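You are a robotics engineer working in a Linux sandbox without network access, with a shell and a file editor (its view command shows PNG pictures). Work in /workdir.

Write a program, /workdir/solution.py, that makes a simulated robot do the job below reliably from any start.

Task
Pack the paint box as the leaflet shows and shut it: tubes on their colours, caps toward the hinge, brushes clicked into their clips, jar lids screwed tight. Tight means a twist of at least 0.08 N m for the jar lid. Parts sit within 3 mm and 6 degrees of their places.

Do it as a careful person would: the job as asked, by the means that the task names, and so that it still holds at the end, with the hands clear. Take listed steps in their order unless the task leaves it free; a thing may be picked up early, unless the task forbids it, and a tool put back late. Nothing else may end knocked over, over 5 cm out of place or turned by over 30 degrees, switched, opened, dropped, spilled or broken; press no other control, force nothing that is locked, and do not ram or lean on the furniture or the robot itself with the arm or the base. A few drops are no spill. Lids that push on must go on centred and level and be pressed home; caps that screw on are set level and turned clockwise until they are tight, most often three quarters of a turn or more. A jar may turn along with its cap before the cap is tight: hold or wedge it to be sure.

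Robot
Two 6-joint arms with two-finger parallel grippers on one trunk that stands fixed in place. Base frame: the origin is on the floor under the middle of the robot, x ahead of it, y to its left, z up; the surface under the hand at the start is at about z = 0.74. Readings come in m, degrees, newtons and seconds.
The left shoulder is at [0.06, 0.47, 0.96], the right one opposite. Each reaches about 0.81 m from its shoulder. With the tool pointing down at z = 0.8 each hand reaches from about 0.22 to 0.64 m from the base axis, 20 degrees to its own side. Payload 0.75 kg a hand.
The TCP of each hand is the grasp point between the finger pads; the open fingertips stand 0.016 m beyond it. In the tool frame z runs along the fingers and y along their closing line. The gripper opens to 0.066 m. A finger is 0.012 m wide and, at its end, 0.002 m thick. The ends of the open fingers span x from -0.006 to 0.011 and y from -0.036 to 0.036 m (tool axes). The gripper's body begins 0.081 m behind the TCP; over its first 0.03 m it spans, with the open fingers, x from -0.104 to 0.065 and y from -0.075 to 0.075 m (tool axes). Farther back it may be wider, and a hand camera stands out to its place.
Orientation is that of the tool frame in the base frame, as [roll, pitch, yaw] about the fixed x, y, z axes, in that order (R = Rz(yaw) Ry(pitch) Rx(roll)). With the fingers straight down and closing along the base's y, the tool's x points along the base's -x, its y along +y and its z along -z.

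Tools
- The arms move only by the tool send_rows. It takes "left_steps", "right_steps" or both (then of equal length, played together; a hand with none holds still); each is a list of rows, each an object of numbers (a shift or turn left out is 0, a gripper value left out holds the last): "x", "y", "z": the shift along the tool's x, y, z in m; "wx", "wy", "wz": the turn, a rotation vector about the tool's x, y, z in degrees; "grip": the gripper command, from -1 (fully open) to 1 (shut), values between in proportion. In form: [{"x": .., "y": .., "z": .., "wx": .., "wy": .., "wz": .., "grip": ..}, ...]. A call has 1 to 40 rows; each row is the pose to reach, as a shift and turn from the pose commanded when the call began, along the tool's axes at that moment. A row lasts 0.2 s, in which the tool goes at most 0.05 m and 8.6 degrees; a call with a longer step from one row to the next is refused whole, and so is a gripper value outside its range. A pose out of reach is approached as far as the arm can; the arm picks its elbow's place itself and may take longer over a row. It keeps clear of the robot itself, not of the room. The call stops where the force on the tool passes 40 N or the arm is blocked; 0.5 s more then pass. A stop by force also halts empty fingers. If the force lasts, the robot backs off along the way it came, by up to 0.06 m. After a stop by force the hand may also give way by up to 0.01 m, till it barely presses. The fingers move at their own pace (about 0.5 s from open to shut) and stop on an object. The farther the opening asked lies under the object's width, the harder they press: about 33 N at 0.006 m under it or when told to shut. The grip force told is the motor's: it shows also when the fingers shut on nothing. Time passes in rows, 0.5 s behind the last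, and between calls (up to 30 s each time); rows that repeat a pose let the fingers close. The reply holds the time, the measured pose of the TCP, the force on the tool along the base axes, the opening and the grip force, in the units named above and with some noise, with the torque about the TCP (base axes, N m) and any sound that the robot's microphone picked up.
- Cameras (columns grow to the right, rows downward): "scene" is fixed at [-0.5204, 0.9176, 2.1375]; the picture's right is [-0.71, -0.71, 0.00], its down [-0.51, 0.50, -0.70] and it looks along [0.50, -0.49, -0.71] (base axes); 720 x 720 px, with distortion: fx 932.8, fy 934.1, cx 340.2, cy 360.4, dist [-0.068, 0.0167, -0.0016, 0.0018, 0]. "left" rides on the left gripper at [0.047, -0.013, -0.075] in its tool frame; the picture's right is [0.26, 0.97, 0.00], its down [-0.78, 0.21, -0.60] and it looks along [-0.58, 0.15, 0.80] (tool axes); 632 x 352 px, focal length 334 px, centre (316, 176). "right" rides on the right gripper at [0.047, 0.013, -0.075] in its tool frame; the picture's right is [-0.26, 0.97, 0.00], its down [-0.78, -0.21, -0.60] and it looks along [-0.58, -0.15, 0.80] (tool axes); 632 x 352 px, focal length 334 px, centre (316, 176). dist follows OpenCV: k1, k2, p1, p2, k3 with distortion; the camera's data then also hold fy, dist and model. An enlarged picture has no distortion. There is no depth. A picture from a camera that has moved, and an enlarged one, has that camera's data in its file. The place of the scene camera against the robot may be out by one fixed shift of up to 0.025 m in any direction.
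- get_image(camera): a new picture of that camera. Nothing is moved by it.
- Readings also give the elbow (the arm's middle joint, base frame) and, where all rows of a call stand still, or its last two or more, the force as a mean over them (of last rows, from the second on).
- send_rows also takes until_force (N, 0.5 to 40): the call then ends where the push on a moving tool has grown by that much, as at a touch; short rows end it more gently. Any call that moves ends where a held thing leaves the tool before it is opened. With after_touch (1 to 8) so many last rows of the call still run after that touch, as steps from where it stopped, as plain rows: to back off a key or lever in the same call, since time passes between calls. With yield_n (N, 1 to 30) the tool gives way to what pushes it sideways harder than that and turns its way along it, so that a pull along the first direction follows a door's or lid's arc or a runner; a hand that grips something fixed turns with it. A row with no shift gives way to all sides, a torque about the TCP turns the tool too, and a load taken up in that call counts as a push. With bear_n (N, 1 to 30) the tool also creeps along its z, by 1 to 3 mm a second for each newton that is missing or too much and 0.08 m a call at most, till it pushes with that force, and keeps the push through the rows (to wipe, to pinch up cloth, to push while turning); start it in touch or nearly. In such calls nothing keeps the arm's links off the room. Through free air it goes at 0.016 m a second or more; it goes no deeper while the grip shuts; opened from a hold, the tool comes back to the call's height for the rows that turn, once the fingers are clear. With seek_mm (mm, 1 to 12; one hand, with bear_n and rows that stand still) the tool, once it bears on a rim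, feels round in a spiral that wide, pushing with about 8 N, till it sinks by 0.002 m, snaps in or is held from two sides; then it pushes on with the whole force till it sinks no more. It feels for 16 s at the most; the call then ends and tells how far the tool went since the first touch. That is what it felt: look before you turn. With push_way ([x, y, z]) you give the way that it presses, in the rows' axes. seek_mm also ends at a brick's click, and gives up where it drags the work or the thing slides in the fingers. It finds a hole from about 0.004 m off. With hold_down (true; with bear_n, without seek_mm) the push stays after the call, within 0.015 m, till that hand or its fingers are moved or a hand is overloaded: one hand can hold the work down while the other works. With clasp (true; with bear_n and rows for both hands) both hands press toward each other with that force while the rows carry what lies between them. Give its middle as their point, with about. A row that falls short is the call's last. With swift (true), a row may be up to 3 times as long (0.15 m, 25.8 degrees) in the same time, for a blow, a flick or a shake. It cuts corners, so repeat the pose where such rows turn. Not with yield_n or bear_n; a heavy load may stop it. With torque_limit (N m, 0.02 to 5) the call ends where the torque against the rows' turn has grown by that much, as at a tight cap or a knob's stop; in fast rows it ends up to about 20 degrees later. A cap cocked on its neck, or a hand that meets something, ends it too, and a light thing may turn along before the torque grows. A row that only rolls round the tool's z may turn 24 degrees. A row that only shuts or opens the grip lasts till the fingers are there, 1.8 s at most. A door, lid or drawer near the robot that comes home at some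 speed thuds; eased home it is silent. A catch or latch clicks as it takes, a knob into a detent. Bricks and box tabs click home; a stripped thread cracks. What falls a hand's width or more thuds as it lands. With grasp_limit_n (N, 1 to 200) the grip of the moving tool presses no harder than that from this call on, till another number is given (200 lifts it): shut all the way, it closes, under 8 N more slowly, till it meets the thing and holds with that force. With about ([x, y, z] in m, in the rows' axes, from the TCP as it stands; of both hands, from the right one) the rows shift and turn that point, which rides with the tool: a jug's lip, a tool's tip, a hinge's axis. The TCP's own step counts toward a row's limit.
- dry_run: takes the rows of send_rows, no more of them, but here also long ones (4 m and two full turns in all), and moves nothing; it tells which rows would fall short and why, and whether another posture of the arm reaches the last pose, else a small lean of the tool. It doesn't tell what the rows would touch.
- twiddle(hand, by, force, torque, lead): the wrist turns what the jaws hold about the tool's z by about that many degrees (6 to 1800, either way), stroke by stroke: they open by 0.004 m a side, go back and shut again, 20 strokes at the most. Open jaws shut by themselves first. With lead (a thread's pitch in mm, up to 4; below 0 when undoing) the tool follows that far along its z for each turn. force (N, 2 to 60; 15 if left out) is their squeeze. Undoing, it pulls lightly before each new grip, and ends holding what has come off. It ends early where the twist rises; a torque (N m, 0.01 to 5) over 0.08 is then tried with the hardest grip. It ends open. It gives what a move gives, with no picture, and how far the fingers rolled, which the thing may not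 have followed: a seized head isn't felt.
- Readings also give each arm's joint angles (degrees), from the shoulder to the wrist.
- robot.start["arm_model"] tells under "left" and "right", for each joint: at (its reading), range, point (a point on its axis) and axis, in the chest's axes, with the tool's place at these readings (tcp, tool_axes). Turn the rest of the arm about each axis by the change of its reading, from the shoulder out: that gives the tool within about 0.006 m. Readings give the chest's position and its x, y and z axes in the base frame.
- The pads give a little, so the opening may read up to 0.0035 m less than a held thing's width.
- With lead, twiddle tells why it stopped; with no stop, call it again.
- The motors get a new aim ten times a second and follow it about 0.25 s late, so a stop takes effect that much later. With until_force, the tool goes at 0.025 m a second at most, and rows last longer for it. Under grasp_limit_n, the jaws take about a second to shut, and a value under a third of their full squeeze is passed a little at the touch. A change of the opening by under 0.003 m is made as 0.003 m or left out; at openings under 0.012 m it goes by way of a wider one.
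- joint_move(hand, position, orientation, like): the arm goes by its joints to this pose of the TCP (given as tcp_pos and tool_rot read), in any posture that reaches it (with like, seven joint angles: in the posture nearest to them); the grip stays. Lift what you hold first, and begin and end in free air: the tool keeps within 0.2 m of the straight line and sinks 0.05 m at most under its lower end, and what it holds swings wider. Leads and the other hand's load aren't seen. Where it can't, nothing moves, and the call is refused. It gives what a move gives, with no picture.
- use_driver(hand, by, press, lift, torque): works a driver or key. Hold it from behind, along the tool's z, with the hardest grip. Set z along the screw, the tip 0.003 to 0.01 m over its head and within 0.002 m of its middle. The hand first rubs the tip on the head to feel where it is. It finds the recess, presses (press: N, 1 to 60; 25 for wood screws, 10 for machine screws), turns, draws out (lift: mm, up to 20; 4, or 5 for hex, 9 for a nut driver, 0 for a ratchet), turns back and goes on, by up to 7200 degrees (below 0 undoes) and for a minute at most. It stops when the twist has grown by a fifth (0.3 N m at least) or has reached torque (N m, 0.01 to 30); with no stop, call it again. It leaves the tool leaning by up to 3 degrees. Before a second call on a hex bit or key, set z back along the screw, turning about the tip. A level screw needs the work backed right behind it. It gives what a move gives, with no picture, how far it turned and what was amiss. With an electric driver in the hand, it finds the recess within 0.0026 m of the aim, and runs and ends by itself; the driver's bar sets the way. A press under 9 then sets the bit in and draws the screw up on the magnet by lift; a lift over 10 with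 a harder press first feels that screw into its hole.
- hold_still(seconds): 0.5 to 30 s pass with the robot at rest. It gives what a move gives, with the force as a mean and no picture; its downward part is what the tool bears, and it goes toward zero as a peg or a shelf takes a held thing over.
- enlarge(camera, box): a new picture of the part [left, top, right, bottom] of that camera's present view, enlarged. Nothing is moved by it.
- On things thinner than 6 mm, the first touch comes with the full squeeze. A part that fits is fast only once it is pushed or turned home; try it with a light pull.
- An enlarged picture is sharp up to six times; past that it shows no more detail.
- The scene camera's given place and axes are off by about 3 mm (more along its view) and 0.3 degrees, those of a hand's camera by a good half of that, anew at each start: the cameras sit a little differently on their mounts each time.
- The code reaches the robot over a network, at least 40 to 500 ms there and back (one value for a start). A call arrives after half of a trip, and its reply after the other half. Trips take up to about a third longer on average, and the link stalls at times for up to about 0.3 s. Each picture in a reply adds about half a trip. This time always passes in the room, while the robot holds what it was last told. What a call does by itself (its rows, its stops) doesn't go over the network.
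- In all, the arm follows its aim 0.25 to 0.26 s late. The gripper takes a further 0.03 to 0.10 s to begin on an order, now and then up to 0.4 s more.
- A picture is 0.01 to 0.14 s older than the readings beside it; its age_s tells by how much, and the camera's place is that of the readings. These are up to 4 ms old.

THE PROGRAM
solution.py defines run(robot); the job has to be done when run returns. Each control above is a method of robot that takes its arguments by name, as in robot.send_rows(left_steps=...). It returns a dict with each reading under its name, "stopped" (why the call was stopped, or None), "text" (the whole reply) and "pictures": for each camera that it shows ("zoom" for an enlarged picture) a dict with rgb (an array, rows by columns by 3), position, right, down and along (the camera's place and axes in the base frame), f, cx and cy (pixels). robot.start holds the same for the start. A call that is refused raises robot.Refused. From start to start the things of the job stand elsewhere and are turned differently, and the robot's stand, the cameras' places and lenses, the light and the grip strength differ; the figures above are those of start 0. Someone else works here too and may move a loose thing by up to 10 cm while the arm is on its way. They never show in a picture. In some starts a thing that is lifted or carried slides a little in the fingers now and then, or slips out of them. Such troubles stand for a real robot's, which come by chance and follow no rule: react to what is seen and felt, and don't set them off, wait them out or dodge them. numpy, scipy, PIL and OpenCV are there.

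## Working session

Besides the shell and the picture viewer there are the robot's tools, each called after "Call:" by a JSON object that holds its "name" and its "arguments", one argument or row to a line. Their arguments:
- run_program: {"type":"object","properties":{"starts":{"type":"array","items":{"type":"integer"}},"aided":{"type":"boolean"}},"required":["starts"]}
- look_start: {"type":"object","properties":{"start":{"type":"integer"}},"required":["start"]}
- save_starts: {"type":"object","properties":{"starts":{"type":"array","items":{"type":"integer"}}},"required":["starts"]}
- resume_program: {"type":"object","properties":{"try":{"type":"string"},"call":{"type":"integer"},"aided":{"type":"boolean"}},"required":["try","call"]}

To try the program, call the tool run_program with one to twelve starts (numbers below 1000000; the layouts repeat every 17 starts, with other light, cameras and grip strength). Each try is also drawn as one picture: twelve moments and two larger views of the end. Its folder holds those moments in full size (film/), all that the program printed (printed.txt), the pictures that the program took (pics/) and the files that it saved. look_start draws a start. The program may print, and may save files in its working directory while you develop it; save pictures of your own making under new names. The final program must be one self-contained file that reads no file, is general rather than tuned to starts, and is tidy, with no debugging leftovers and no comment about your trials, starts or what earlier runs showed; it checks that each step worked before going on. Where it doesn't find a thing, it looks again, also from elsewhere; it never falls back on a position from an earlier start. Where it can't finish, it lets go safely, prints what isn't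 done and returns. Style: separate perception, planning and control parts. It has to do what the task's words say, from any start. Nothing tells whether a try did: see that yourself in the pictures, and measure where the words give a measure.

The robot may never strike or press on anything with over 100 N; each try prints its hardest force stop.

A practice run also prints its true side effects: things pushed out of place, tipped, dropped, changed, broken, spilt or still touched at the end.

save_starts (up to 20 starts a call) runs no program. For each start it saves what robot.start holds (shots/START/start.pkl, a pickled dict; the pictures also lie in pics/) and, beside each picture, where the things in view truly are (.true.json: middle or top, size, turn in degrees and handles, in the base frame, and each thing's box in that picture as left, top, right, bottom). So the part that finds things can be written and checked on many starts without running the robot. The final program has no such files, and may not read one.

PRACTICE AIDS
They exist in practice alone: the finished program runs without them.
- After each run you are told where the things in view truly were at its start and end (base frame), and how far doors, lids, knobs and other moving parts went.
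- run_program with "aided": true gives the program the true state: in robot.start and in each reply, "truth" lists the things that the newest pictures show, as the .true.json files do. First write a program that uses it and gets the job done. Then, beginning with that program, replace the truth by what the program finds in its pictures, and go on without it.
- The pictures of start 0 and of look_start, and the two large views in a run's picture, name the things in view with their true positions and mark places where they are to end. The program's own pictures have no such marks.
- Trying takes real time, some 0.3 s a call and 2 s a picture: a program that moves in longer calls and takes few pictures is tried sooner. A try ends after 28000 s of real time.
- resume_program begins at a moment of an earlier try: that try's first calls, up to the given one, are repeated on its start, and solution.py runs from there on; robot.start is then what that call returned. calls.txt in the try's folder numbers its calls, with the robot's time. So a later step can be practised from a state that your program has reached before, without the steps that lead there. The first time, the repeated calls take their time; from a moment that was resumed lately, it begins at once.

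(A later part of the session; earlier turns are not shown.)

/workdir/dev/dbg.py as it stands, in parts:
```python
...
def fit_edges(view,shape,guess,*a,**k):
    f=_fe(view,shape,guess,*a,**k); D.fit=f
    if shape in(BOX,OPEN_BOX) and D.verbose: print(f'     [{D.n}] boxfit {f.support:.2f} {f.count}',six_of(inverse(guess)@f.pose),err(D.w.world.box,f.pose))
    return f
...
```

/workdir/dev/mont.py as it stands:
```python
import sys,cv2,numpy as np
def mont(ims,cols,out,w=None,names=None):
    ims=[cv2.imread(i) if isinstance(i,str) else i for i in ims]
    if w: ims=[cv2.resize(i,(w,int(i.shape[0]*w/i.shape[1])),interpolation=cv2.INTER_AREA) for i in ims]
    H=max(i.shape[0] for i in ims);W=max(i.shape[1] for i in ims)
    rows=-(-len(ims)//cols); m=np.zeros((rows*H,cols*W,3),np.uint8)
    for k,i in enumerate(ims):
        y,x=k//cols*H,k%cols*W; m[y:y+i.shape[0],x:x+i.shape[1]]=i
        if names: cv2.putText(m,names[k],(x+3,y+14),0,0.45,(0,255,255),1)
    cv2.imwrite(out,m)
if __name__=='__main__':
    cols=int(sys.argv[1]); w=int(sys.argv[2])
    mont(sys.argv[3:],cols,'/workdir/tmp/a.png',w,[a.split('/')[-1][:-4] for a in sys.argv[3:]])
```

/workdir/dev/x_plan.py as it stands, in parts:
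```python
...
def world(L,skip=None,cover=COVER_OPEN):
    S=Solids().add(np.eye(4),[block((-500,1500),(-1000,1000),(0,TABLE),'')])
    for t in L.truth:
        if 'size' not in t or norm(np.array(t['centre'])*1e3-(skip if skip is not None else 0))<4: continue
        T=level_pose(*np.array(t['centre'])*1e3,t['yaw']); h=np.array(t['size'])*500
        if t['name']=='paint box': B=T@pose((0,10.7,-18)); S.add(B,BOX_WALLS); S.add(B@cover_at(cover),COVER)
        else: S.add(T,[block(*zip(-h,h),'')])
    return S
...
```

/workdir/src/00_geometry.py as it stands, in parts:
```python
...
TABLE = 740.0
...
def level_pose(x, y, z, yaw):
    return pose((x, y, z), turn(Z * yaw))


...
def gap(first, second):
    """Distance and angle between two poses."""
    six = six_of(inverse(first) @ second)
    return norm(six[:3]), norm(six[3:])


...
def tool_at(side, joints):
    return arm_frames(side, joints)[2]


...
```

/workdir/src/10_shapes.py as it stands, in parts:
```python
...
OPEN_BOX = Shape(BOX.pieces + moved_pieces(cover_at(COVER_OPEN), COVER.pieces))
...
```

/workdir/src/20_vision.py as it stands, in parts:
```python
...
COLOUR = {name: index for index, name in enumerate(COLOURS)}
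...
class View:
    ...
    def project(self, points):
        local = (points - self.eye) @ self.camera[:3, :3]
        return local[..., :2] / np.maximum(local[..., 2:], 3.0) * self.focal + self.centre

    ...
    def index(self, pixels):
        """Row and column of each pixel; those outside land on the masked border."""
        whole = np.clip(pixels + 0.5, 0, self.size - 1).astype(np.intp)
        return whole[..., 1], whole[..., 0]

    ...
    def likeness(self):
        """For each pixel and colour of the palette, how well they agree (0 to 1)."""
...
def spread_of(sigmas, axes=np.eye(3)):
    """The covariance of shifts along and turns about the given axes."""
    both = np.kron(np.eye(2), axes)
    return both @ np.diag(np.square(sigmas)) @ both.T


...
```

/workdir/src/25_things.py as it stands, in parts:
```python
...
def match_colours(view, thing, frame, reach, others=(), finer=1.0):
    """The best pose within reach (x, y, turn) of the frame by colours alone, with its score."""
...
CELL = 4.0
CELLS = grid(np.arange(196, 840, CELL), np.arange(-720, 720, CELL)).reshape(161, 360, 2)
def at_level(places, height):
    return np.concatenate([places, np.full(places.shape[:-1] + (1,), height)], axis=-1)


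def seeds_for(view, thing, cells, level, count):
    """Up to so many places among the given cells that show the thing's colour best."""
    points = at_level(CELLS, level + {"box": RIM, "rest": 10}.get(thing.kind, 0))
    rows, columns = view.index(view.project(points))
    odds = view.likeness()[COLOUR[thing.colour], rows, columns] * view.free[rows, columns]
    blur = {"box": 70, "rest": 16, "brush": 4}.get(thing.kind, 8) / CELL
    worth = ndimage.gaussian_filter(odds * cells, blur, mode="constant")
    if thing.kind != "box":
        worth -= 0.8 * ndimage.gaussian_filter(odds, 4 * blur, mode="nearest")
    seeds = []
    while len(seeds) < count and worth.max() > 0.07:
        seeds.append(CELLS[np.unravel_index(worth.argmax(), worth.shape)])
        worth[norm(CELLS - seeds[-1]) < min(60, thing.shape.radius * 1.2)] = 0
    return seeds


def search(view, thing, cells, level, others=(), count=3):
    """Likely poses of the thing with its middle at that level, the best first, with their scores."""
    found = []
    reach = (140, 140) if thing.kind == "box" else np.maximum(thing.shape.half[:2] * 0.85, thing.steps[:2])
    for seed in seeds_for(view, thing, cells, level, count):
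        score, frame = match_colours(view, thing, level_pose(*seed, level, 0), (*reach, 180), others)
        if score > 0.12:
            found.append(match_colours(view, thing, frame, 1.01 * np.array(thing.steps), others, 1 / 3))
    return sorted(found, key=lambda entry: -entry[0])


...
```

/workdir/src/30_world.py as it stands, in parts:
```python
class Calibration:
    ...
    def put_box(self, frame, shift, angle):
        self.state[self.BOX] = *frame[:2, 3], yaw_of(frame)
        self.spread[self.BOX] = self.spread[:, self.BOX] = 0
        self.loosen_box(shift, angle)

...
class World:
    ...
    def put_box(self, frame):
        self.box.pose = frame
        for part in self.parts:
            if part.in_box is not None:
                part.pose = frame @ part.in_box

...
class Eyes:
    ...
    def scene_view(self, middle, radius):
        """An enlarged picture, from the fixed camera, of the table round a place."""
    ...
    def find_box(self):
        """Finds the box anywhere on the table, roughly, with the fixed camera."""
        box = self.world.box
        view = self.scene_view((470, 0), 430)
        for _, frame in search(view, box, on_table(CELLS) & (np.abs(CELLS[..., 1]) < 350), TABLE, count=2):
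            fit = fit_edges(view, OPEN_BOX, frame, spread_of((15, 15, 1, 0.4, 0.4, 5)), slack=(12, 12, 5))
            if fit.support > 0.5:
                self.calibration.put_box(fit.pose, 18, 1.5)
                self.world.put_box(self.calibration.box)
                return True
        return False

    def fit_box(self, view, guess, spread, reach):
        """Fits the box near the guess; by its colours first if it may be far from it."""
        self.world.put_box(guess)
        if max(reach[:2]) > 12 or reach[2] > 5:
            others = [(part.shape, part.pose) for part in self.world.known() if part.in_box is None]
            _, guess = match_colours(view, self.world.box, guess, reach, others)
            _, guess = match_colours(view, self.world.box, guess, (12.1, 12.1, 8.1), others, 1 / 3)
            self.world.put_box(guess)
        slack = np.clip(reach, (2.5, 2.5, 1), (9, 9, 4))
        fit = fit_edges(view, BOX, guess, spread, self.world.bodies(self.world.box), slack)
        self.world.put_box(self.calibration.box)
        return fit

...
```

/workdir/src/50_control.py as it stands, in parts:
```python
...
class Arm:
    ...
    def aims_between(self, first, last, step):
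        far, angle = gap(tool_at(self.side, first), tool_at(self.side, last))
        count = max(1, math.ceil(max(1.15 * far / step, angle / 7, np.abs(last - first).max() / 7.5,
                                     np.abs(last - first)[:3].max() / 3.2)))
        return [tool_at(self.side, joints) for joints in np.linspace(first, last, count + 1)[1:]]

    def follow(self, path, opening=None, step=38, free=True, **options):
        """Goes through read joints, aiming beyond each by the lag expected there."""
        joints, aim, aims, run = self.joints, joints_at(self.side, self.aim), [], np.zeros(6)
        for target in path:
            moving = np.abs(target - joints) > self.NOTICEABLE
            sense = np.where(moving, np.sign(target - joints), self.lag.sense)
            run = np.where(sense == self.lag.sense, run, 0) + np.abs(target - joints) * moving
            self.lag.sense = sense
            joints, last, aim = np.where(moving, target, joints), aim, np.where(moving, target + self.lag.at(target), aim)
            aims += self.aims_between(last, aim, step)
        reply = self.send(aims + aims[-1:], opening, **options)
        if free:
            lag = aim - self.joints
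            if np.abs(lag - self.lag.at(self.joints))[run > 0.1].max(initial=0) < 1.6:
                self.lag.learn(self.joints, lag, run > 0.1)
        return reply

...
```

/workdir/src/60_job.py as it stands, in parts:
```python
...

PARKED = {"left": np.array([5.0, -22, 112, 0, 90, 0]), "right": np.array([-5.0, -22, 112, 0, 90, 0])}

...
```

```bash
        """Takes an arm by a free way to a true pose, with the other arm out of the way."""
        other = self.arms[SIDES[arm.side == "left"]]
        if other.joints[0] * (1 if other.side == "left" else -1) < -8 and abs(tool[1, 3]) < 400:
            self.park(other)
        hand = hand_balls(max(arm.opening, opening or 0))
        if arm.load is not None:
            hand = with_load(hand, arm.load, arm.held)
        way = route(arm.side, joints_at(arm.side, arm.tool), joints_at(arm.side, tool), hand, solids_of(self.world, arm.load))
        arm.follow([self.calibration.joints(arm.side, tool_at(arm.side, joints)) for joints in way], opening)

    def park(self, arm):
        self.travel(arm, tool_at(arm.side, PARKED[arm.side]))

    def look_at(self, points, distance, sides=SIDES, used=None):
        """A view of the points by the hand that sees them best, from elsewhere than the views used so far."""
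        used = {side: [] for side in SIDES} if used is None else used
        solids = solids_of(self.world)
        options = [(*viewpoint(side, self.eyes.masks[side], points, distance, self.arms[side].joints, self.world, solids,
                               used[side]), side) for side in sides]
        tool, _, side = max(options, key=lambda option: option[1])
        if tool is None:
            raise Trouble("no hand can look there")
        used[side].append(joints_at(side, tool))
        self.travel(self.arms[side], tool, WIDE)
        return self.eyes.hand_view(side)

    def box_points(self):
        return apply(self.world.box.pose, grid((-140, -70, 0, 70, 140), (-100, -50, 0, 50, 100), (20,)))

    def get_ready(self):
        """Lifts the hands clear, finds the box, and calibrates each hand on its fingers and on the box."""
        for arm in self.arms.values():
            arm.set_aim()
            raised = arm.joints - (0, 18, 0, 0, 0, 0)
            arm.follow([raised, np.r_[raised[0], PARKED[arm.side][1:5] - (0, 8, 0, 0), raised[5]], PARKED[arm.side]], WIDE)
        if not any(self.eyes.find_box() for _ in range(3)):
            raise Trouble("the box is not to be seen")
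        for side in SIDES:
            used, sights, mounted = {side: []}, 0, self.eyes.calibrate_mount(side)
            for distance in (380, 340, 300, 360, 260, 320, 380):
                view = self.look_at(self.box_points(), distance, [side], used)
                if not mounted:
                    mounted = self.eyes.calibrate_mount(side)
                    continue
                if self.eyes.see_box(view):
                    sights += 1
                    self.eyes.see_bare_table(view)
                if sights == 4:
                    break
            if sights < 2:
                raise Trouble(f"the {side} hand doesn't find the box")

    def survey(self, wanted, views=12):
        """Looks over the table, least seen parts first, till the wanted things are found and little is unseen."""
        world, used = self.world, {side: [] for side in SIDES}
        for _ in range(views):
            world.unseen[footprint_distance(BOX, world.box.pose, CELLS) < 0] = 0
            need = ndimage.gaussian_filter(world.unseen, 60 / CELL, mode="constant")
            if need.max() < 0.2 and all(thing.pose is not None for thing in wanted):
                return
            side = min(SIDES, key=lambda s: self.arms[s].joints[0] * (1 if s == "left" else -1))
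            near = need * np.where(CELLS[..., 1] * (1 if side == "left" else -1) > 0, 1.6, 1)
            middle = CELLS[np.unravel_index(near.argmax(), need.shape)]
            cells = np.argwhere((norm(CELLS - middle) < 190) & (world.unseen > 0.25 * world.unseen[norm(CELLS - middle) < 90].max()))
            points = at_level(CELLS[tuple(cells[::len(cells) // 60 + 1].T)], TABLE)
            world.unseen[norm(CELLS - middle) < 90] *= 0.4
            self.eyes.take_stock(self.look_at(points, 380, [SIDES[int(middle[1] < 0)]], used))
EOF
cat > dev/dbg.py <<'EOF'

import pickle,time
np.set_printoptions(precision=1,suppress=True,linewidth=190)
class D: n=0; truth=[]; pic=0; t0=time.time(); snaps=[]; verbose=1
_call=Link.call
def _dcall(s,name,**k):
    r=_call(s,name,**k); D.n+=1
    if r.get('pictures'):
        D.pic+=1; D.truth=r.get('truth') or []
        if hasattr(D,'w'):
            w=D.w.world; p=list(r['pictures'].values())[0]
            D.snaps.append(dict(n=D.n,cam=k['camera'],pos=list(p['position']),readings={a:b for a,b in s.readings.items() if a not in('pictures','truth','arm_model')},truth=D.truth,cal=(w.calibration.state.copy(),w.calibration.spread.astype('f8'),dict(w.calibration.mount)),things=[(t.pose,t.doubt,t.in_box,t.packed,t.seat) for t in [w.box,w.rest]+w.parts],cover=w.cover,clear=np.packbits(w.clear),held={a.side:(a.load and w.parts.index(a.load),a.held) for a in D.w.arms.values()}))
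    else:
        notes=[l[:150] for l in r['text'].split('\n') if not l.startswith(('left_','right_','chest','time',"left j","right j","stops so"))]
        if notes and (name!='dry_run' or 'short' in r['text']): print("   !",D.n,name,notes)
    return r
Link.call=_dcall
def tru(thing,frame):
    nm={'tube':thing.colour+' paint tube','brush':thing.colour+' paint brush','jar':'wax jar','tin':'tack tin','lid':'jar lid','box':'paint box','rest':'-'}[thing.kind]
    ts=[t for t in D.truth if t['name']==nm]
    if not ts: return None
    t=min(ts,key=lambda t:norm(np.array(t['centre'])*1e3-frame[:3,3])); T=level_pose(*np.array(t['centre'])*1e3,t['yaw'])
    return T@pose((0,10.7,-18)) if thing.kind=='box' else T
def err(thing,frame):
    T=None if frame is None else tru(thing,frame)
    return '' if T is None else np.r_[frame[:3,3]-T[:3,3],wrap(yaw_of(frame)-yaw_of(T),thing.period)]
_fe=fit_edges
def fit_edges(view,shape,guess,*a,**k):
    f=_fe(view,shape,guess,*a,**k); D.fit=f
    if shape in(BOX,OPEN_BOX) and D.verbose: print(f'     [{D.n}] boxfit {f.support:.2f} {f.count}',six_of(inverse(guess)@f.pose),err(D.w.world.box,f.pose))
    return f
_cf=Eyes.confirm
def _dcf(s,view,thing,guess,*a,**k):
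    r=_cf(s,view,thing,guess,*a,**k); f=D.fit; sc,sh=colour_scores(view,thing,f.pose,np.zeros((1,3)),s.world.bodies(thing))
    if D.verbose>1 or r is None and D.verbose: print(f'     [{D.n}] {"ok " if r is not None else "NO "}{thing} sup {f.support:.2f} n {f.count} col {sc[0]:.2f} sh {sh[0]:.2f}',f.pose[:3,3],err(thing,f.pose))
    return r
Eyes.confirm=_dcf
_wi=Worker.__init__
def _dwi(s,robot): _wi(s,robot); D.w=s
Worker.__init__=_dwi
def dsave(): pickle.dump(D.snaps,open('snaps.pkl','wb')); print('calls',D.n,'pics',D.pic,'real %.0f cpu %.0f'%(time.time()-D.t0,time.process_time()),'sim',D.w.link.readings['time'])
EOF
cat > dev/r1.py <<'EOF'
def run(robot):
    w=Worker(robot); D.verbose=2
    try:
        w.get_ready(); print('ready',D.n,time.process_time()); w.survey([w.world.rest]+w.world.parts); w.link.picture('scene')
        print(w.calibration.state[:15],w.calibration.state[15:],sep='\n'); print('ERR box',err(w.world.box,w.world.box.pose),*[f'{t}:{"MISSING" if t.pose is None else err(t,t.pose)}' for t in w.world.parts],w.world.rest.pose is not None)
    finally: dsave()
EOF
cat > dev/mk.sh <<'EOF'
#!/bin/bash
cd /workdir; cat src/[0-9]*.py "$@" > /workdir/solution.py; python3 -m py_compile solution.py; rm -rf __pycache__
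EOF
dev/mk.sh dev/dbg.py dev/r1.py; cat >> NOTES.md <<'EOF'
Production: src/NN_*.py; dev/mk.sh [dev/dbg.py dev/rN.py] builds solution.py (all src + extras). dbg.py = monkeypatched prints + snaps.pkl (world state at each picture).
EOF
python3 - <<'EOF'
exec(open('/workdir/dev/base.py').read())
print(tool_at('left',np.array([5.0, -22, 112, 0, 90, 0]))[:3,3],tool_at('left',np.array([5.0, -22, 104, 0, 90, 0]))[:3,3])
for k in range(17):
    st=pickle.load(open(f'shots/{k}/start.pkl','rb'))
    for s in SIDES:
        T=toolof(st,s); q=joints_at(s,T); print(T[:3,3].round(),(tool_at(s,q-(0,18,0,0,0,0))-T)[:3,3].round(),end=' ')
    if k%2: print()
EOF
```

```text
[ 302.32  491.2  1060.63] [ 327.14  493.37 1104.33]
[334. 116. 987.] [-18.  24. 137.] [ 368. -199.  979.] [-19. -17. 126.] [ 351.   48. 1013.] [-24.  34. 156.] [ 311. -170. 1053.] [-31. -37. 116.] 
[ 339.  104. 1008.] [-23.  30. 140.] [ 397. -272. 1067.] [-45. -26. 116.] [ 273.  100. 1080.] [-29.  50. 126.] [ 357. -219. 1048.] [-35. -30. 116.] 
[ 353.   33. 1013.] [-23.  35. 160.] [ 435. -406.  982.] [-25.  -4. 116.] [ 343.   90. 1018.] [-25.  33. 143.] [ 312. -168. 1050.] [-30. -36. 117.] 
[ 283.   64. 1087.] [-30.  54. 137.] [ 419. -235.  996.] [-27. -18. 131.] [ 346.   79. 1029.] [-26.  36. 146.] [ 390. -282. 1018.] [-32. -18. 115.] 
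[352.  34. 982.] [-18.  27. 161.] [ 467. -330. 1005.] [-33. -11. 131.] [330. 129. 993.] [-20.  25. 133.] [ 375. -185.  992.] [-23. -21. 130.] 
[363. 206. 978.] [-19.  16. 123.] [ 320. -150. 1053.] [-31. -38. 123.] [ 394.  253. 1036.] [-36.  23. 119.] [ 276.  -90. 1066.] [-27. -47. 130.] 
[ 400.  259. 1029.] [-35.  22. 120.] [ 337. -110. 1012.] [-23. -30. 138.] [388. 155. 983.] [-21.  20. 139.] [ 392. -251.  992.] [-25. -16. 121.] 
[ 320.  153. 1064.] [-33.  40. 122.] [ 334. -117.  993.] [-20. -25. 136.] [ 349.  231. 1044.] [-34.  28. 112.] [ 343.  -84. 1028.] [-26. -36. 145.] 
[351.  44. 955.] [-13.  20. 160.] [ 353. -232. 1006.] [-25. -21. 115.] 
```

Call:
{"name": "run_program", "arguments": {
  "starts": [12,6],
  "aided": true
}}

```text
start 12: the program crashed; ended at 22 s after 7 calls; force stops 0; side effects: none; picture: runs/019_start12/film.png
truly, at the start (base frame, m): paint box middle [0.365, 0.074, 0.758], turned -88.0 degrees; white paint tube middle [0.475, 0.276, 0.749], turned 85.0 degrees; yellow paint tube middle [0.418, 0.38, 0.749], turned 34.0 degrees; orange paint tube middle [0.67, 0.205, 0.749], turned 138.0 degrees; red paint tube middle [0.273, 0.345, 0.749], turned 79.0 degrees; purple paint tube middle [0.316, 0.284, 0.749], turned 91.0 degrees; blue paint tube middle [0.37, 0.542, 0.749], turned 99.0 degrees; green paint tube middle [0.27, 0.489, 0.749], turned 177.0 degrees; wax jar middle [0.538, -0.27, 0.758], turned -81.0 degrees; wax jar middle [0.32, -0.278, 0.758], turned -111.0 degrees; tack tin middle [0.412, -0.335, 0.759], turned 166.0 degrees; red paint brush middle [0.397, -0.199, 0.756], turned 9.0 degrees; blue paint brush middle [0.386, -0.133, 0.756], turned 9.0 degrees; black paint brush middle [0.392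, -0.166, 0.757], turned 9.0 degrees; jar lid middle [0.285, -0.334, 0.745], turned 3.0 degrees; jar lid middle [0.241, -0.255, 0.745], turned 28.0 degrees
truly, at the end (base frame, m): paint box middle [0.365, 0.074, 0.758], turned -88.0 degrees; white paint tube middle [0.475, 0.276, 0.749], turned 85.0 degrees; yellow paint tube middle [0.418, 0.38, 0.749], turned 34.0 degrees; orange paint tube middle [0.67, 0.205, 0.749], turned 138.0 degrees; red paint tube middle [0.273, 0.345, 0.749], turned 79.0 degrees; purple paint tube middle [0.316, 0.284, 0.749], turned 91.0 degrees; blue paint tube middle [0.37, 0.542, 0.749], turned 99.0 degrees; green paint tube middle [0.27, 0.489, 0.749], turned 177.0 degrees; wax jar middle [0.538, -0.27, 0.758], turned -81.0 degrees; wax jar middle [0.32, -0.278, 0.758], turned -111.0 degrees; tack tin middle [0.412, -0.335, 0.759], turned 166.0 degrees; red paint brush middle [0.397, -0.199, 0.756], turned 9.0 degrees; blue paint brush middle [0.386, -0.133, 0.756], turned 9.0 degrees; black paint brush middle [0.392, -0.166, 0.757], turned 9.0 degrees; jar lid middle [0.285, -0.334, 0.745], turned 3.0 degrees; jar lid middle [0.241, -0.255, 0.745], turned 28.0 degrees
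     [5] boxfit 0.15 338 [ 7.9 -3.  -0.  -0.1 -0.  -3.2] [ 247.3   28.7   -0.  -107.2]
     [5] boxfit 0.18 476 [ 6.9 -3.  -0.1  0.1  0.  -0.4] [246.7 -13.8  -0.1 -96.4]
     [6] boxfit 0.15 346 [ 6.2 -4.3  0.  -0.1 -0.1 -4. ] [ 249.2   29.7    0.  -108. ]
     [6] boxfit 0.14 476 [ 0.8 -3.3 -0.1  0.  -0.1 -1.2] [252.9 -13.9  -0.1 -97.2]
     [7] boxfit 0.13 334 [ 8.1 -1.1  0.  -0.1  0.  -2.9] [ 246.7   26.9    0.  -106.9]
     [7] boxfit 0.15 475 [ 6.2 -3.4 -0.1  0.1  0.  -0.1] [247.5 -13.4  -0.1 -96.1]
calls 7 pics 3 real 27 cpu 9 sim 15.3
Traceback (most recent call last):
  File "solution.py", line 1450, in run
    w.get_ready(); print('ready',D.n,time.process_time()); w.survey([w.world.rest]+w.world.parts); w.link.picture('scene')
    ~~~~~~~~~~~^^
  File "solution.py", line 1375, in get_ready
    raise Trouble("the box is not to be seen")
<run_path>.Trouble: the box is not to be seen

start 6: the program crashed; ended at 21 s after 8 calls; force stops 0; side effects: none; picture: runs/019_start6/film.png
truly, at the start (base frame, m): paint box middle [0.526, -0.043, 0.758], turned 91.0 degrees; white paint tube middle [0.485, 0.179, 0.749], turned 145.0 degrees; yellow paint tube middle [0.268, 0.076, 0.749], turned 176.0 degrees; orange paint tube middle [0.679, 0.295, 0.749], turned 105.0 degrees; red paint tube middle [0.317, 0.188, 0.749], turned 111.0 degrees; purple paint tube middle [0.406, 0.473, 0.749], turned 7.0 degrees; blue paint tube middle [0.492, 0.297, 0.749], turned -136.0 degrees; green paint tube middle [0.335, 0.346, 0.749], turned -71.0 degrees; wax jar middle [0.386, -0.562, 0.758], turned 105.0 degrees; wax jar middle [0.513, -0.474, 0.758], turned -96.0 degrees; tack tin middle [0.511, -0.403, 0.759], turned -52.0 degrees; red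 paint brush middle [0.515, -0.321, 0.756], turned -10.0 degrees; blue paint brush middle [0.526, -0.255, 0.756], turned -10.0 degrees; black paint brush middle [0.521, -0.288, 0.757], turned -10.0 degrees; jar lid middle [0.37, -0.348, 0.745], turned -89.0 degrees; paint box lid middle [0.357, -0.047, 0.879], turned to 105.0 degrees (shut 0.0, open 105.0)
truly, at the end (base frame, m): paint box middle [0.526, -0.043, 0.758], turned 91.0 degrees; white paint tube middle [0.485, 0.179, 0.749], turned 145.0 degrees; yellow paint tube middle [0.268, 0.076, 0.749], turned 176.0 degrees; orange paint tube middle [0.679, 0.295, 0.749], turned 105.0 degrees; red paint tube middle [0.317, 0.188, 0.749], turned 111.0 degrees; purple paint tube middle [0.406, 0.473, 0.749], turned 7.0 degrees; blue paint tube middle [0.492, 0.297, 0.749], turned -136.0 degrees; green paint tube middle [0.335, 0.346, 0.749], turned -71.0 degrees; wax jar middle [0.386, -0.562, 0.758], turned 105.0 degrees; wax jar middle [0.513, -0.474, 0.758], turned -96.0 degrees; tack tin middle [0.511, -0.403, 0.759], turned -52.0 degrees; red paint brush middle [0.515, -0.321, 0.756], turned -10.0 degrees; blue paint brush middle [0.526, -0.255, 0.756], turned -10.0 degrees; black paint brush middle [0.521, -0.288, 0.757], turned -10.0 degrees; jar lid middle [0.279, -0.157, 0.745], turned -76.0 degrees; jar lid middle [0.37, -0.348, 0.745], turned -89.0 degrees
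truly, parts that move: paint box lid turns from 0 (shut) to 105 (open) degrees: 105 at the start, 105 to 105 on the way, 105 at the end
     [6] boxfit 0.93 497 [ 1.3 -2.1  1.3 -0.9 -0.8 -1.9] [22.2  9.8  1.3  0.4]
calls 7 pics 2 real 20 cpu 4 sim 17.5
Traceback (most recent call last):
  File "solution.py", line 1158, in call
    reply = getattr(self.robot, name)(**arguments)
Refused: row 2 steps farther than a row can; nothing moved

The above exception was the direct cause of the following exception:

Traceback (most recent call last):
  File "solution.py", line 1450, in run
    w.get_ready(); print('ready',D.n,time.process_time()); w.survey([w.world.rest]+w.world.parts); w.link.picture('scene')
    ~~~~~~~~~~~^^
  File "solution.py", line 1379, in get_ready
    view = self.look_at(self.box_points(), distance, [side], used)
  File "solution.py", line 1362, in look_at
    self.travel(self.arms[side], tool, WIDE)
    ~~~~~~~~~~~^^^^^^^^^^^^^^^^^^^^^^^^^^^^^
  File "solution.py", line 1347, in travel
    arm.follow([self.calibration.joints(arm.side, tool_at(arm.side, joints)) for joints in way], opening)
    ~~~~~~~~~~^^^^^^^^^^^^^^^^^^^^^^^^^^^^^^^^^^^^^^^^^^^^^^^^^^^^^^^^^^^^^^^^^^^^^^^^^^^^^^^^^^^^^^^^^^^
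  File "solution.py", line 1273, in follow
    reply = self.send(aims + aims[-1:], opening, **options)
  File "solution.py", line 1241, in send
    reply = self.link.call("send_rows", **{f"{self.side}_steps": rows}, **options)
  File "solution.py", line 1412, in _dcall
    r=_call(s,name,**k); D.n+=1
  File "solution.py", line 1160, in call
    raise Trouble(f"{name} was refused: {refusal}") from refusal
<run_path>.Trouble: send_rows was refused: row 2 steps farther than a row can; nothing moved
```

```bash
cd /workdir && wc -l src/* && python3 dev/mont.py 2 600 $(ls runs/019_start12/pics/*zoom.png | head -1) runs/019_start6/pics/*zoom.png
```

```text
  148 src/00_geometry.py
  182 src/10_shapes.py
  273 src/20_vision.py
  114 src/25_things.py
  310 src/30_world.py
  116 src/40_plan.py
  177 src/50_control.py
   85 src/60_job.py
 1405 total
```

View /workdir/tmp/a.png

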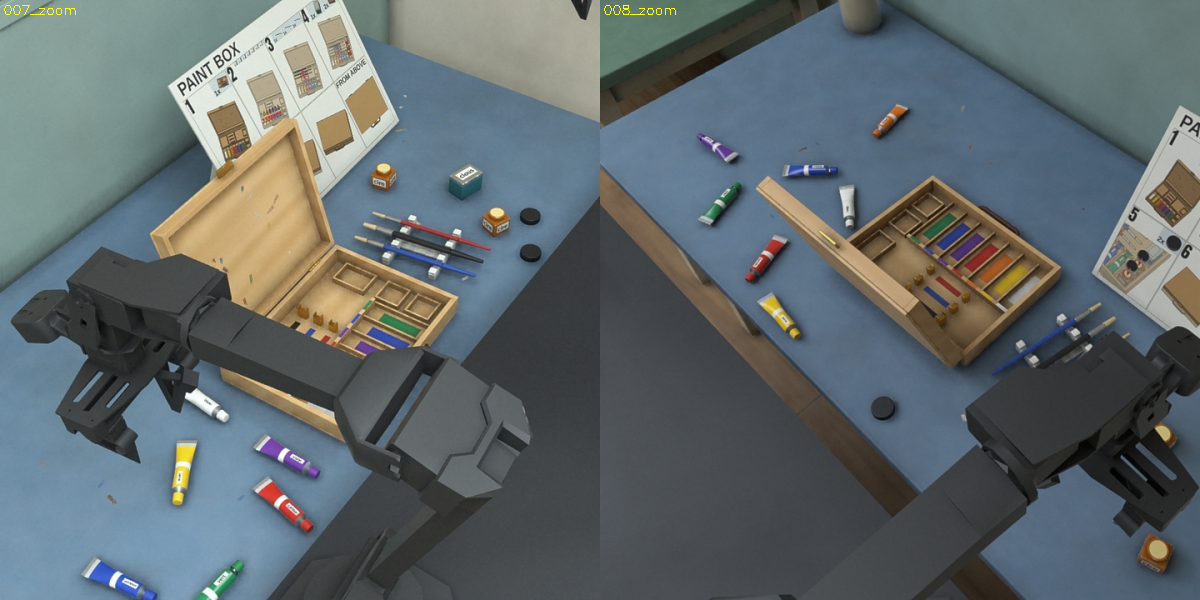

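```bash
cd /workdir && cat > dev/ed.py <<'EOF'
import glob
def rep(f,a,b,n=1):
    p=glob.glob(f'/workdir/src/{f}*.py')[0] if f[0].isdigit() else '/workdir/'+f; s=open(p).read()
    assert s.count(a)>=1,(f,a); assert n==0 or s.count(a)==n,(f,a,s.count(a)); open(p,'w').write(s.replace(a,b))
def cut(f,a,b,new):
    "replace from the start of a up to the start of b (None: the end)"
    p=glob.glob(f'/workdir/src/{f}*.py')[0] if f[0].isdigit() else '/workdir/'+f; s=open(p).read()
    assert s.count(a)==1,(f,a,s.count(a)); i=s.index(a); j=len(s) if b is None else s.index(b,i+1); open(p,'w').write(s[:i]+new+s[j:])
EOF
PYTHONDONTWRITEBYTECODE=1 python3 - <<'EOF'
exec(open('dev/ed.py').read())
cut('25','    points = at_level(CELLS, level + {','    seeds = []','''    rows, columns = view.index(view.project(at_level(CELLS, level + 10 * (thing.kind == "rest"))))
    odds = view.likeness()[COLOUR[thing.colour], rows, columns] * view.free[rows, columns]
    blur = {"rest": 16, "brush": 4}.get(thing.kind, 8) / CELL
    worth = ndimage.gaussian_filter(odds * cells, blur, mode="constant")
    worth -= 0.8 * ndimage.gaussian_filter(odds, 4 * blur, mode="nearest")
''')
rep('25','(140, 140) if thing.kind == "box" else ','')
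cut('30','        box = self.world.box\n        view = self.scene_view','    def fit_box','''        view, frame = self.scene_view((470, 0), 430), level_pose(470, 0, TABLE, 0)
        for reach, finer in (((270, 270, 180), 1.5), ((37, 37, 17), 0.5)):
            _, frame = match_colours(view, self.world.box, frame, reach, finer=finer)
        fit = fit_edges(view, OPEN_BOX, frame, spread_of((15, 15, 1, 0.4, 0.4, 5)), slack=(12, 12, 5))
        if fit.support > 0.5:
            self.calibration.put_box(fit.pose, 18, 1.5)
            self.world.put_box(self.calibration.box)
        return fit.support > 0.5

''')
cut('50','        far, angle = gap(tool_at(self.side, first)','    def follow','''        """Aims along a straight line in the joints, close enough together for one row each."""
        count = max(1, math.ceil(np.abs((last - first) / (3.2, 3.2, 4, 7.5, 7.5, 7.5)).max()))
        while True:
            aims = [tool_at(self.side, joints) for joints in np.linspace(first, last, count + 1)]
            excess = (np.array(list(map(gap, aims, aims[1:]))) / (step, 8.2)).max()
            if excess <= 1:
                return aims[1:]
            count = max(count + 1, int(count * excess))

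''')
rep('60','np.array([5.0, -22, 112, 0, 90, 0]), "right": np.array([-5.0,','np.array([30.0, -22, 112, 0, 90, 0]), "right": np.array([-30.0,')
EOF
dev/mk.sh dev/dbg.py dev/r1.py
```

```text
(no output)
```

Call:
{"name": "run_program", "arguments": {
  "starts": [12,6],
  "aided": true
}}

```text
start 12: the program ran to its end; ended at 239 s after 59 calls; force stops 0; side effects: none; picture: runs/020_start12/film.png
truly, at the start (base frame, m): paint box middle [0.365, 0.074, 0.758], turned -88.0 degrees; white paint tube middle [0.475, 0.276, 0.749], turned 85.0 degrees; yellow paint tube middle [0.418, 0.38, 0.749], turned 34.0 degrees; orange paint tube middle [0.67, 0.205, 0.749], turned 138.0 degrees; red paint tube middle [0.273, 0.345, 0.749], turned 79.0 degrees; purple paint tube middle [0.316, 0.284, 0.749], turned 91.0 degrees; blue paint tube middle [0.37, 0.542, 0.749], turned 99.0 degrees; green paint tube middle [0.27, 0.489, 0.749], turned 177.0 degrees; wax jar middle [0.538, -0.27, 0.758], turned -81.0 degrees; wax jar middle [0.32, -0.278, 0.758], turned -111.0 degrees; tack tin middle [0.412, -0.335, 0.759], turned 166.0 degrees; red paint brush middle [0.397, -0.199, 0.756], turned 9.0 degrees; blue paint brush middle [0.386, -0.133, 0.756], turned 9.0 degrees; black paint brush middle [0.392, -0.166, 0.757], turned 9.0 degrees; jar lid middle [0.285, -0.334, 0.745], turned 3.0 degrees; jar lid middle [0.241, -0.255, 0.745], turned 28.0 degrees
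truly, at the end (base frame, m): paint box middle [0.365, 0.074, 0.758], turned -88.0 degrees; white paint tube middle [0.475, 0.276, 0.749], turned 85.0 degrees; yellow paint tube middle [0.418, 0.38, 0.749], turned 34.0 degrees; orange paint tube middle [0.67, 0.205, 0.749], turned 138.0 degrees; red paint tube middle [0.273, 0.345, 0.749], turned 79.0 degrees; purple paint tube middle [0.316, 0.284, 0.749], turned 91.0 degrees; blue paint tube middle [0.37, 0.542, 0.749], turned 99.0 degrees; green paint tube middle [0.27, 0.489, 0.749], turned 177.0 degrees; wax jar middle [0.538, -0.27, 0.758], turned -81.0 degrees; wax jar middle [0.32, -0.278, 0.758], turned -111.0 degrees; tack tin middle [0.412, -0.335, 0.759], turned 166.0 degrees; red paint brush middle [0.397, -0.199, 0.756], turned 9.0 degrees; blue paint brush middle [0.386, -0.133, 0.756], turned 9.0 degrees; black paint brush middle [0.392, -0.166, 0.757], turned 9.0 degrees; jar lid middle [0.285, -0.334, 0.745], turned 3.0 degrees; jar lid middle [0.241, -0.255, 0.745], turned 28.0 degrees
 sh 1.00 [ 535.3 -267.8  757.6] [-2.7  2.2 -0.4  0.4]
     [50] boxfit 0.00 0 [0. 0. 0. 0. 0. 0.] [-0.5  0.1  0.   0.5]
     [50] NO rest sup 0.19 n 80 col 0.47 sh 0.46 [ 664.9 -413.5  740.1] 
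     [50] NO rest sup 0.21 n 71 col 0.53 sh 0.47 [ 665.8 -408.2  740. ] 
     [50] NO white tube sup 0.47 n 49 col 0.44 sh 0.96 [ 663.7 -421.3  749.4] [ 188.7 -697.3    0.4 -178.3]
     [50] NO white tube sup 0.30 n 23 col 0.44 sh 0.67 [ 647.1 -415.5  749.3] [ 172.1 -691.5    0.3  171.1]
     [52] boxfit 0.99 360 [-0.2  0.3 -0.5  0.2  0.1  0. ] [-0.3  0.4 -0.5  0.5]
     [52] NO rest sup 0.28 n 61 col 0.52 sh 0.57 [779.5 -13.  739.7] 
     [52] NO rest sup 0.28 n 98 col 0.37 sh 0.97 [ 601.7 -221.   739.8] 
     [52] NO rest sup 0.23 n 139 col 0.38 sh 1.00 [679.9 -22.9 739.7] 
     [52] ok red tube sup 0.93 n 138 col 0.41 sh 1.00 [670.3 204.4 749.1] [ 397.3 -140.6    0.1   59.7]
     [54] boxfit 0.98 317 [-0.   0.  -1.1 -0.1 -0.1  0. ] [-0.6  0.2 -1.1  0.5]
     [54] NO rest sup 0.46 n 61 col 0.51 sh 0.38 [494.5 311.9 739.9] 
     [54] NO rest sup 0.34 n 101 col 0.35 sh 0.72 [456.2 318.6 740.5] 
     [54] ok yellow tube sup 0.91 n 104 col 0.68 sh 1.00 [416.8 379.4 749.4] [-1.2 -0.6  0.4  0.1]
     [54] ok orange tube sup 0.99 n 131 col 0.43 sh 1.00 [272.8 344.8 748.9] [-397.2  139.8   -0.1  -58.8]
     [54] ok green tube sup 0.91 n 118 col 0.73 sh 1.00 [268.9 489.5 748.9] [-1.1  0.5 -0.1 -0.1]
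     [58] boxfit 0.00 0 [0. 0. 0. 0. 0. 0.] [-0.8  0.2  0.   0.5]
     [58] ok jar sup 0.86 n 57 col 0.75 sh 0.88 [ 318.9 -276.5  756.6] [-1.1  1.5 -1.4  0.4]
     [58] ok lid sup 1.00 n 31 col 0.82 sh 1.00 [ 283.8 -333.5  745.5] [-1.2  0.5  0.5  0.3]
     [58] ok lid sup 1.00 n 31 col 0.78 sh 1.00 [ 240.2 -254.3  745.7] [-0.8  0.7  0.7 -0.3]
[ 0.6 -0.   0.  -1.6  0.2 -1.7  0.1  0.2  0.8 -0.  -0.1 -0.1  0.2 -0.1 -0. ]
[  0.1  -0.1  -0.4  -0.3   1.    1.   -0.   -0.2  -0.3  -0.1  -0.    0.1  -0.    0.    0.  374.9  74.6 -87.5]
ERR box [-0.8  0.2  0.   0.5] white tube:[ 186.8 -701.     0.1 -177.2] yellow tube:[-1.2 -0.6  0.4  0.1] orange tube:[-397.2  139.8   -0.1  -58.8] red tube:[ 397.3 -140.6    0.1   59.7] purple tube:[-1.8  0.3  0.2 -0.2] blue tube:[-0.6  0.3  0.4 -0.5] green tube:[-1.1  0.5 -0.1 -0.1] red brush:[-0.8 -0.2 -0.5  0. ] blue brush:[ 0.2  0.3  0.1 -0.3] black brush:[-1.5 -0.1  0.1 -0.1] tin:[-7.6  3.2  0.3  2.5] jar:[-1.2 -2.  -0.3 -1.1] jar:[-1.1  1.5 -1.4  0.4] lid:[-1.2  0.5  0.5  0.3] lid:[-0.8  0.7  0.7 -0.3] False
calls 59 pics 24 real 222 cpu 48 sim 238.2

start 6: the program ran to its end; ended at 206 s after 56 calls; force stops 0; side effects: none; picture: runs/020_start6/film.png
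truly, at the start (base frame, m): paint box middle [0.526, -0.043, 0.758], turned 91.0 degrees; white paint tube middle [0.485, 0.179, 0.749], turned 145.0 degrees; yellow paint tube middle [0.268, 0.076, 0.749], turned 176.0 degrees; orange paint tube middle [0.679, 0.295, 0.749], turned 105.0 degrees; red paint tube middle [0.317, 0.188, 0.749], turned 111.0 degrees; purple paint tube middle [0.406, 0.473, 0.749], turned 7.0 degrees; blue paint tube middle [0.492, 0.297, 0.749], turned -136.0 degrees; green paint tube middle [0.335, 0.346, 0.749], turned -71.0 degrees; wax jar middle [0.386, -0.562, 0.758], turned 105.0 degrees; wax jar middle [0.513, -0.474, 0.758], turned -96.0 degrees; tack tin middle [0.511, -0.403, 0.759], turned -52.0 degrees; red paint brush middle [0.515, -0.321, 0.756], turned -10.0 degrees; blue paint brush middle [0.526, -0.255, 0.756], turned -10.0 degrees; black paint brush middle [0.521, -0.288, 0.757], turned -10.0 degrees; jar lid middle [0.37, -0.348, 0.745], turned -89.0 degrees; paint box lid middle [0.357, -0.047, 0.879], turned to 105.0 degrees (shut 0.0, open 105.0)
truly, at the end (base frame, m): paint box middle [0.526, -0.043, 0.758], turned 91.0 degrees; white paint tube middle [0.485, 0.179, 0.749], turned 145.0 degrees; yellow paint tube middle [0.268, 0.076, 0.749], turned 176.0 degrees; orange paint tube middle [0.679, 0.295, 0.749], turned 105.0 degrees; red paint tube middle [0.317, 0.188, 0.749], turned 111.0 degrees; purple paint tube middle [0.406, 0.473, 0.749], turned 7.0 degrees; blue paint tube middle [0.492, 0.297, 0.749], turned -136.0 degrees; green paint tube middle [0.335, 0.346, 0.749], turned -71.0 degrees; wax jar middle [0.386, -0.562, 0.758], turned 105.0 degrees; wax jar middle [0.513, -0.474, 0.758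], turned -96.0 degrees; tack tin middle [0.511, -0.403, 0.759], turned -52.0 degrees; red paint brush middle [0.515, -0.321, 0.756], turned -10.0 degrees; blue paint brush middle [0.526, -0.255, 0.756], turned -10.0 degrees; black paint brush middle [0.521, -0.288, 0.757], turned -10.0 degrees; jar lid middle [0.279, -0.157, 0.745], turned -76.0 degrees; jar lid middle [0.37, -0.348, 0.745], turned -89.0 degrees
truly, parts that move: paint box lid turns from 0 (shut) to 105 (open) degrees: 105 at the start, 105 to 105 on the way, 105 at the end
3 col 0.64 sh 1.00 [267.1  76.  747.9] [-0.9 -0.  -1.1  0.2]
     [46] boxfit 0.93 27 [ 0.6 -0.2  0.2  0.1 -0.1 -0.1] [-0.2  2.   0.2  0.4]
     [46] NO rest sup 0.26 n 150 col 0.64 sh 0.76 [ 721.1 -538.2  740. ] 
     [46] NO rest sup 0.21 n 168 col 0.56 sh 0.92 [ 718.7 -419.7  739.7] 
     [46] NO rest sup 0.19 n 161 col 0.51 sh 0.84 [ 695.2 -363.2  740.3] 
     [46] NO red tube sup 0.31 n 39 col 0.45 sh 0.49 [ 520.2 -328.4  749.2] [ 203.2 -516.4    0.2   -0.9]
     [46] NO red tube sup 0.33 n 69 col 0.37 sh 0.66 [ 715.2 -595.4  749.2] [ 398.2 -783.4    0.2  155. ]
     [46] ok black brush sup 0.96 n 94 col 0.55 sh 0.97 [ 521.5 -285.3  755.9] [ 0.5  2.7 -1.1  0.5]
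     [46] ok jar sup 0.91 n 85 col 0.70 sh 1.00 [ 514. -473.  757.] [ 1.   1.  -1.   0.6]
     [48] boxfit 0.00 0 [0. 0. 0. 0. 0. 0.] [-0.4  1.4  0.   0.6]
     [48] NO rest sup 0.38 n 98 col 0.34 sh 0.54 [171.7 519.8 739.8] 
     [48] ok orange tube sup 0.97 n 95 col 0.41 sh 0.96 [316.9 187.3 748. ] [-362.1 -107.7   -1.     6.7]
     [48] ok purple tube sup 0.91 n 100 col 0.74 sh 1.00 [403.1 473.1 748.5] [-2.9  0.1 -0.5 -0.3]
     [48] ok green tube sup 0.95 n 113 col 0.76 sh 1.00 [333.8 345.8 748.4] [-1.2 -0.2 -0.6  0.2]
     [50] boxfit 0.00 0 [0. 0. 0. 0. 0. 0.] [-0.4  1.4  0.   0.6]
     [50] ok jar sup 0.90 n 49 col 0.73 sh 0.86 [ 389.4 -561.4  756.8] [ 3.4  0.6 -1.2  0.6]
     [52] boxfit 0.00 0 [0. 0. 0. 0. 0. 0.] [-0.4  1.4  0.   0.6]
     [55] boxfit 0.00 0 [0. 0. 0. 0. 0. 0.] [-0.4  1.4  0.   0.6]
     [55] NO rest sup 0.31 n 141 col 0.32 sh 0.75 [ 198.1 -108.3  740.4] 
     [55] NO red tube sup 0.12 n 52 col 0.39 sh 0.61 [ 209.1 -503.   749.6] [-107.9 -691.     0.6 -140.8]
     [55] NO red tube sup 0.13 n 107 col 0.35 sh 0.92 [ 193.6 -120.4  749. ] [-123.4 -308.4    0.   172.7]
[ 0.7 -0.1  0.2 -1.   0.8  2.   0.1  0.2 -0.  -0.1  0.1 -0.1 -0.1 -0.   0.1]
[  0.7  -0.1  -0.   -1.2  -0.2  -0.7   0.   -0.2  -0.4   0.   -0.1  -0.    0.1   0.   -0.  514.9 -41.7  91.6]
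ERR box [-0.4  1.4  0.   0.6] white tube:[191.7 117.4   1.9 -39.8] yellow tube:[-0.9 -0.  -1.1  0.2] orange tube:[-362.1 -107.7   -1.     6.7] red tube:MISSING purple tube:[-2.9  0.1 -0.5 -0.3] blue tube:[-0.5  3.5  0.4  1.3] green tube:[-1.2 -0.2 -0.6  0.2] red brush:[-0.2  1.  -0.7  0.6] blue brush:[ -40.5    7.7    0.3 -179.3] black brush:[ 0.5  2.7 -1.1  0.5] tin:MISSING jar:[ 1.   1.  -1.   0.6] jar:[ 3.4  0.6 -1.2  0.6] lid:[ 1.5  0.1 -0.3  0.3] lid:[ 0.9  0.7 -0.2  0.3] False
calls 56 pics 24 real 191 cpu 34 sim 204.6
```

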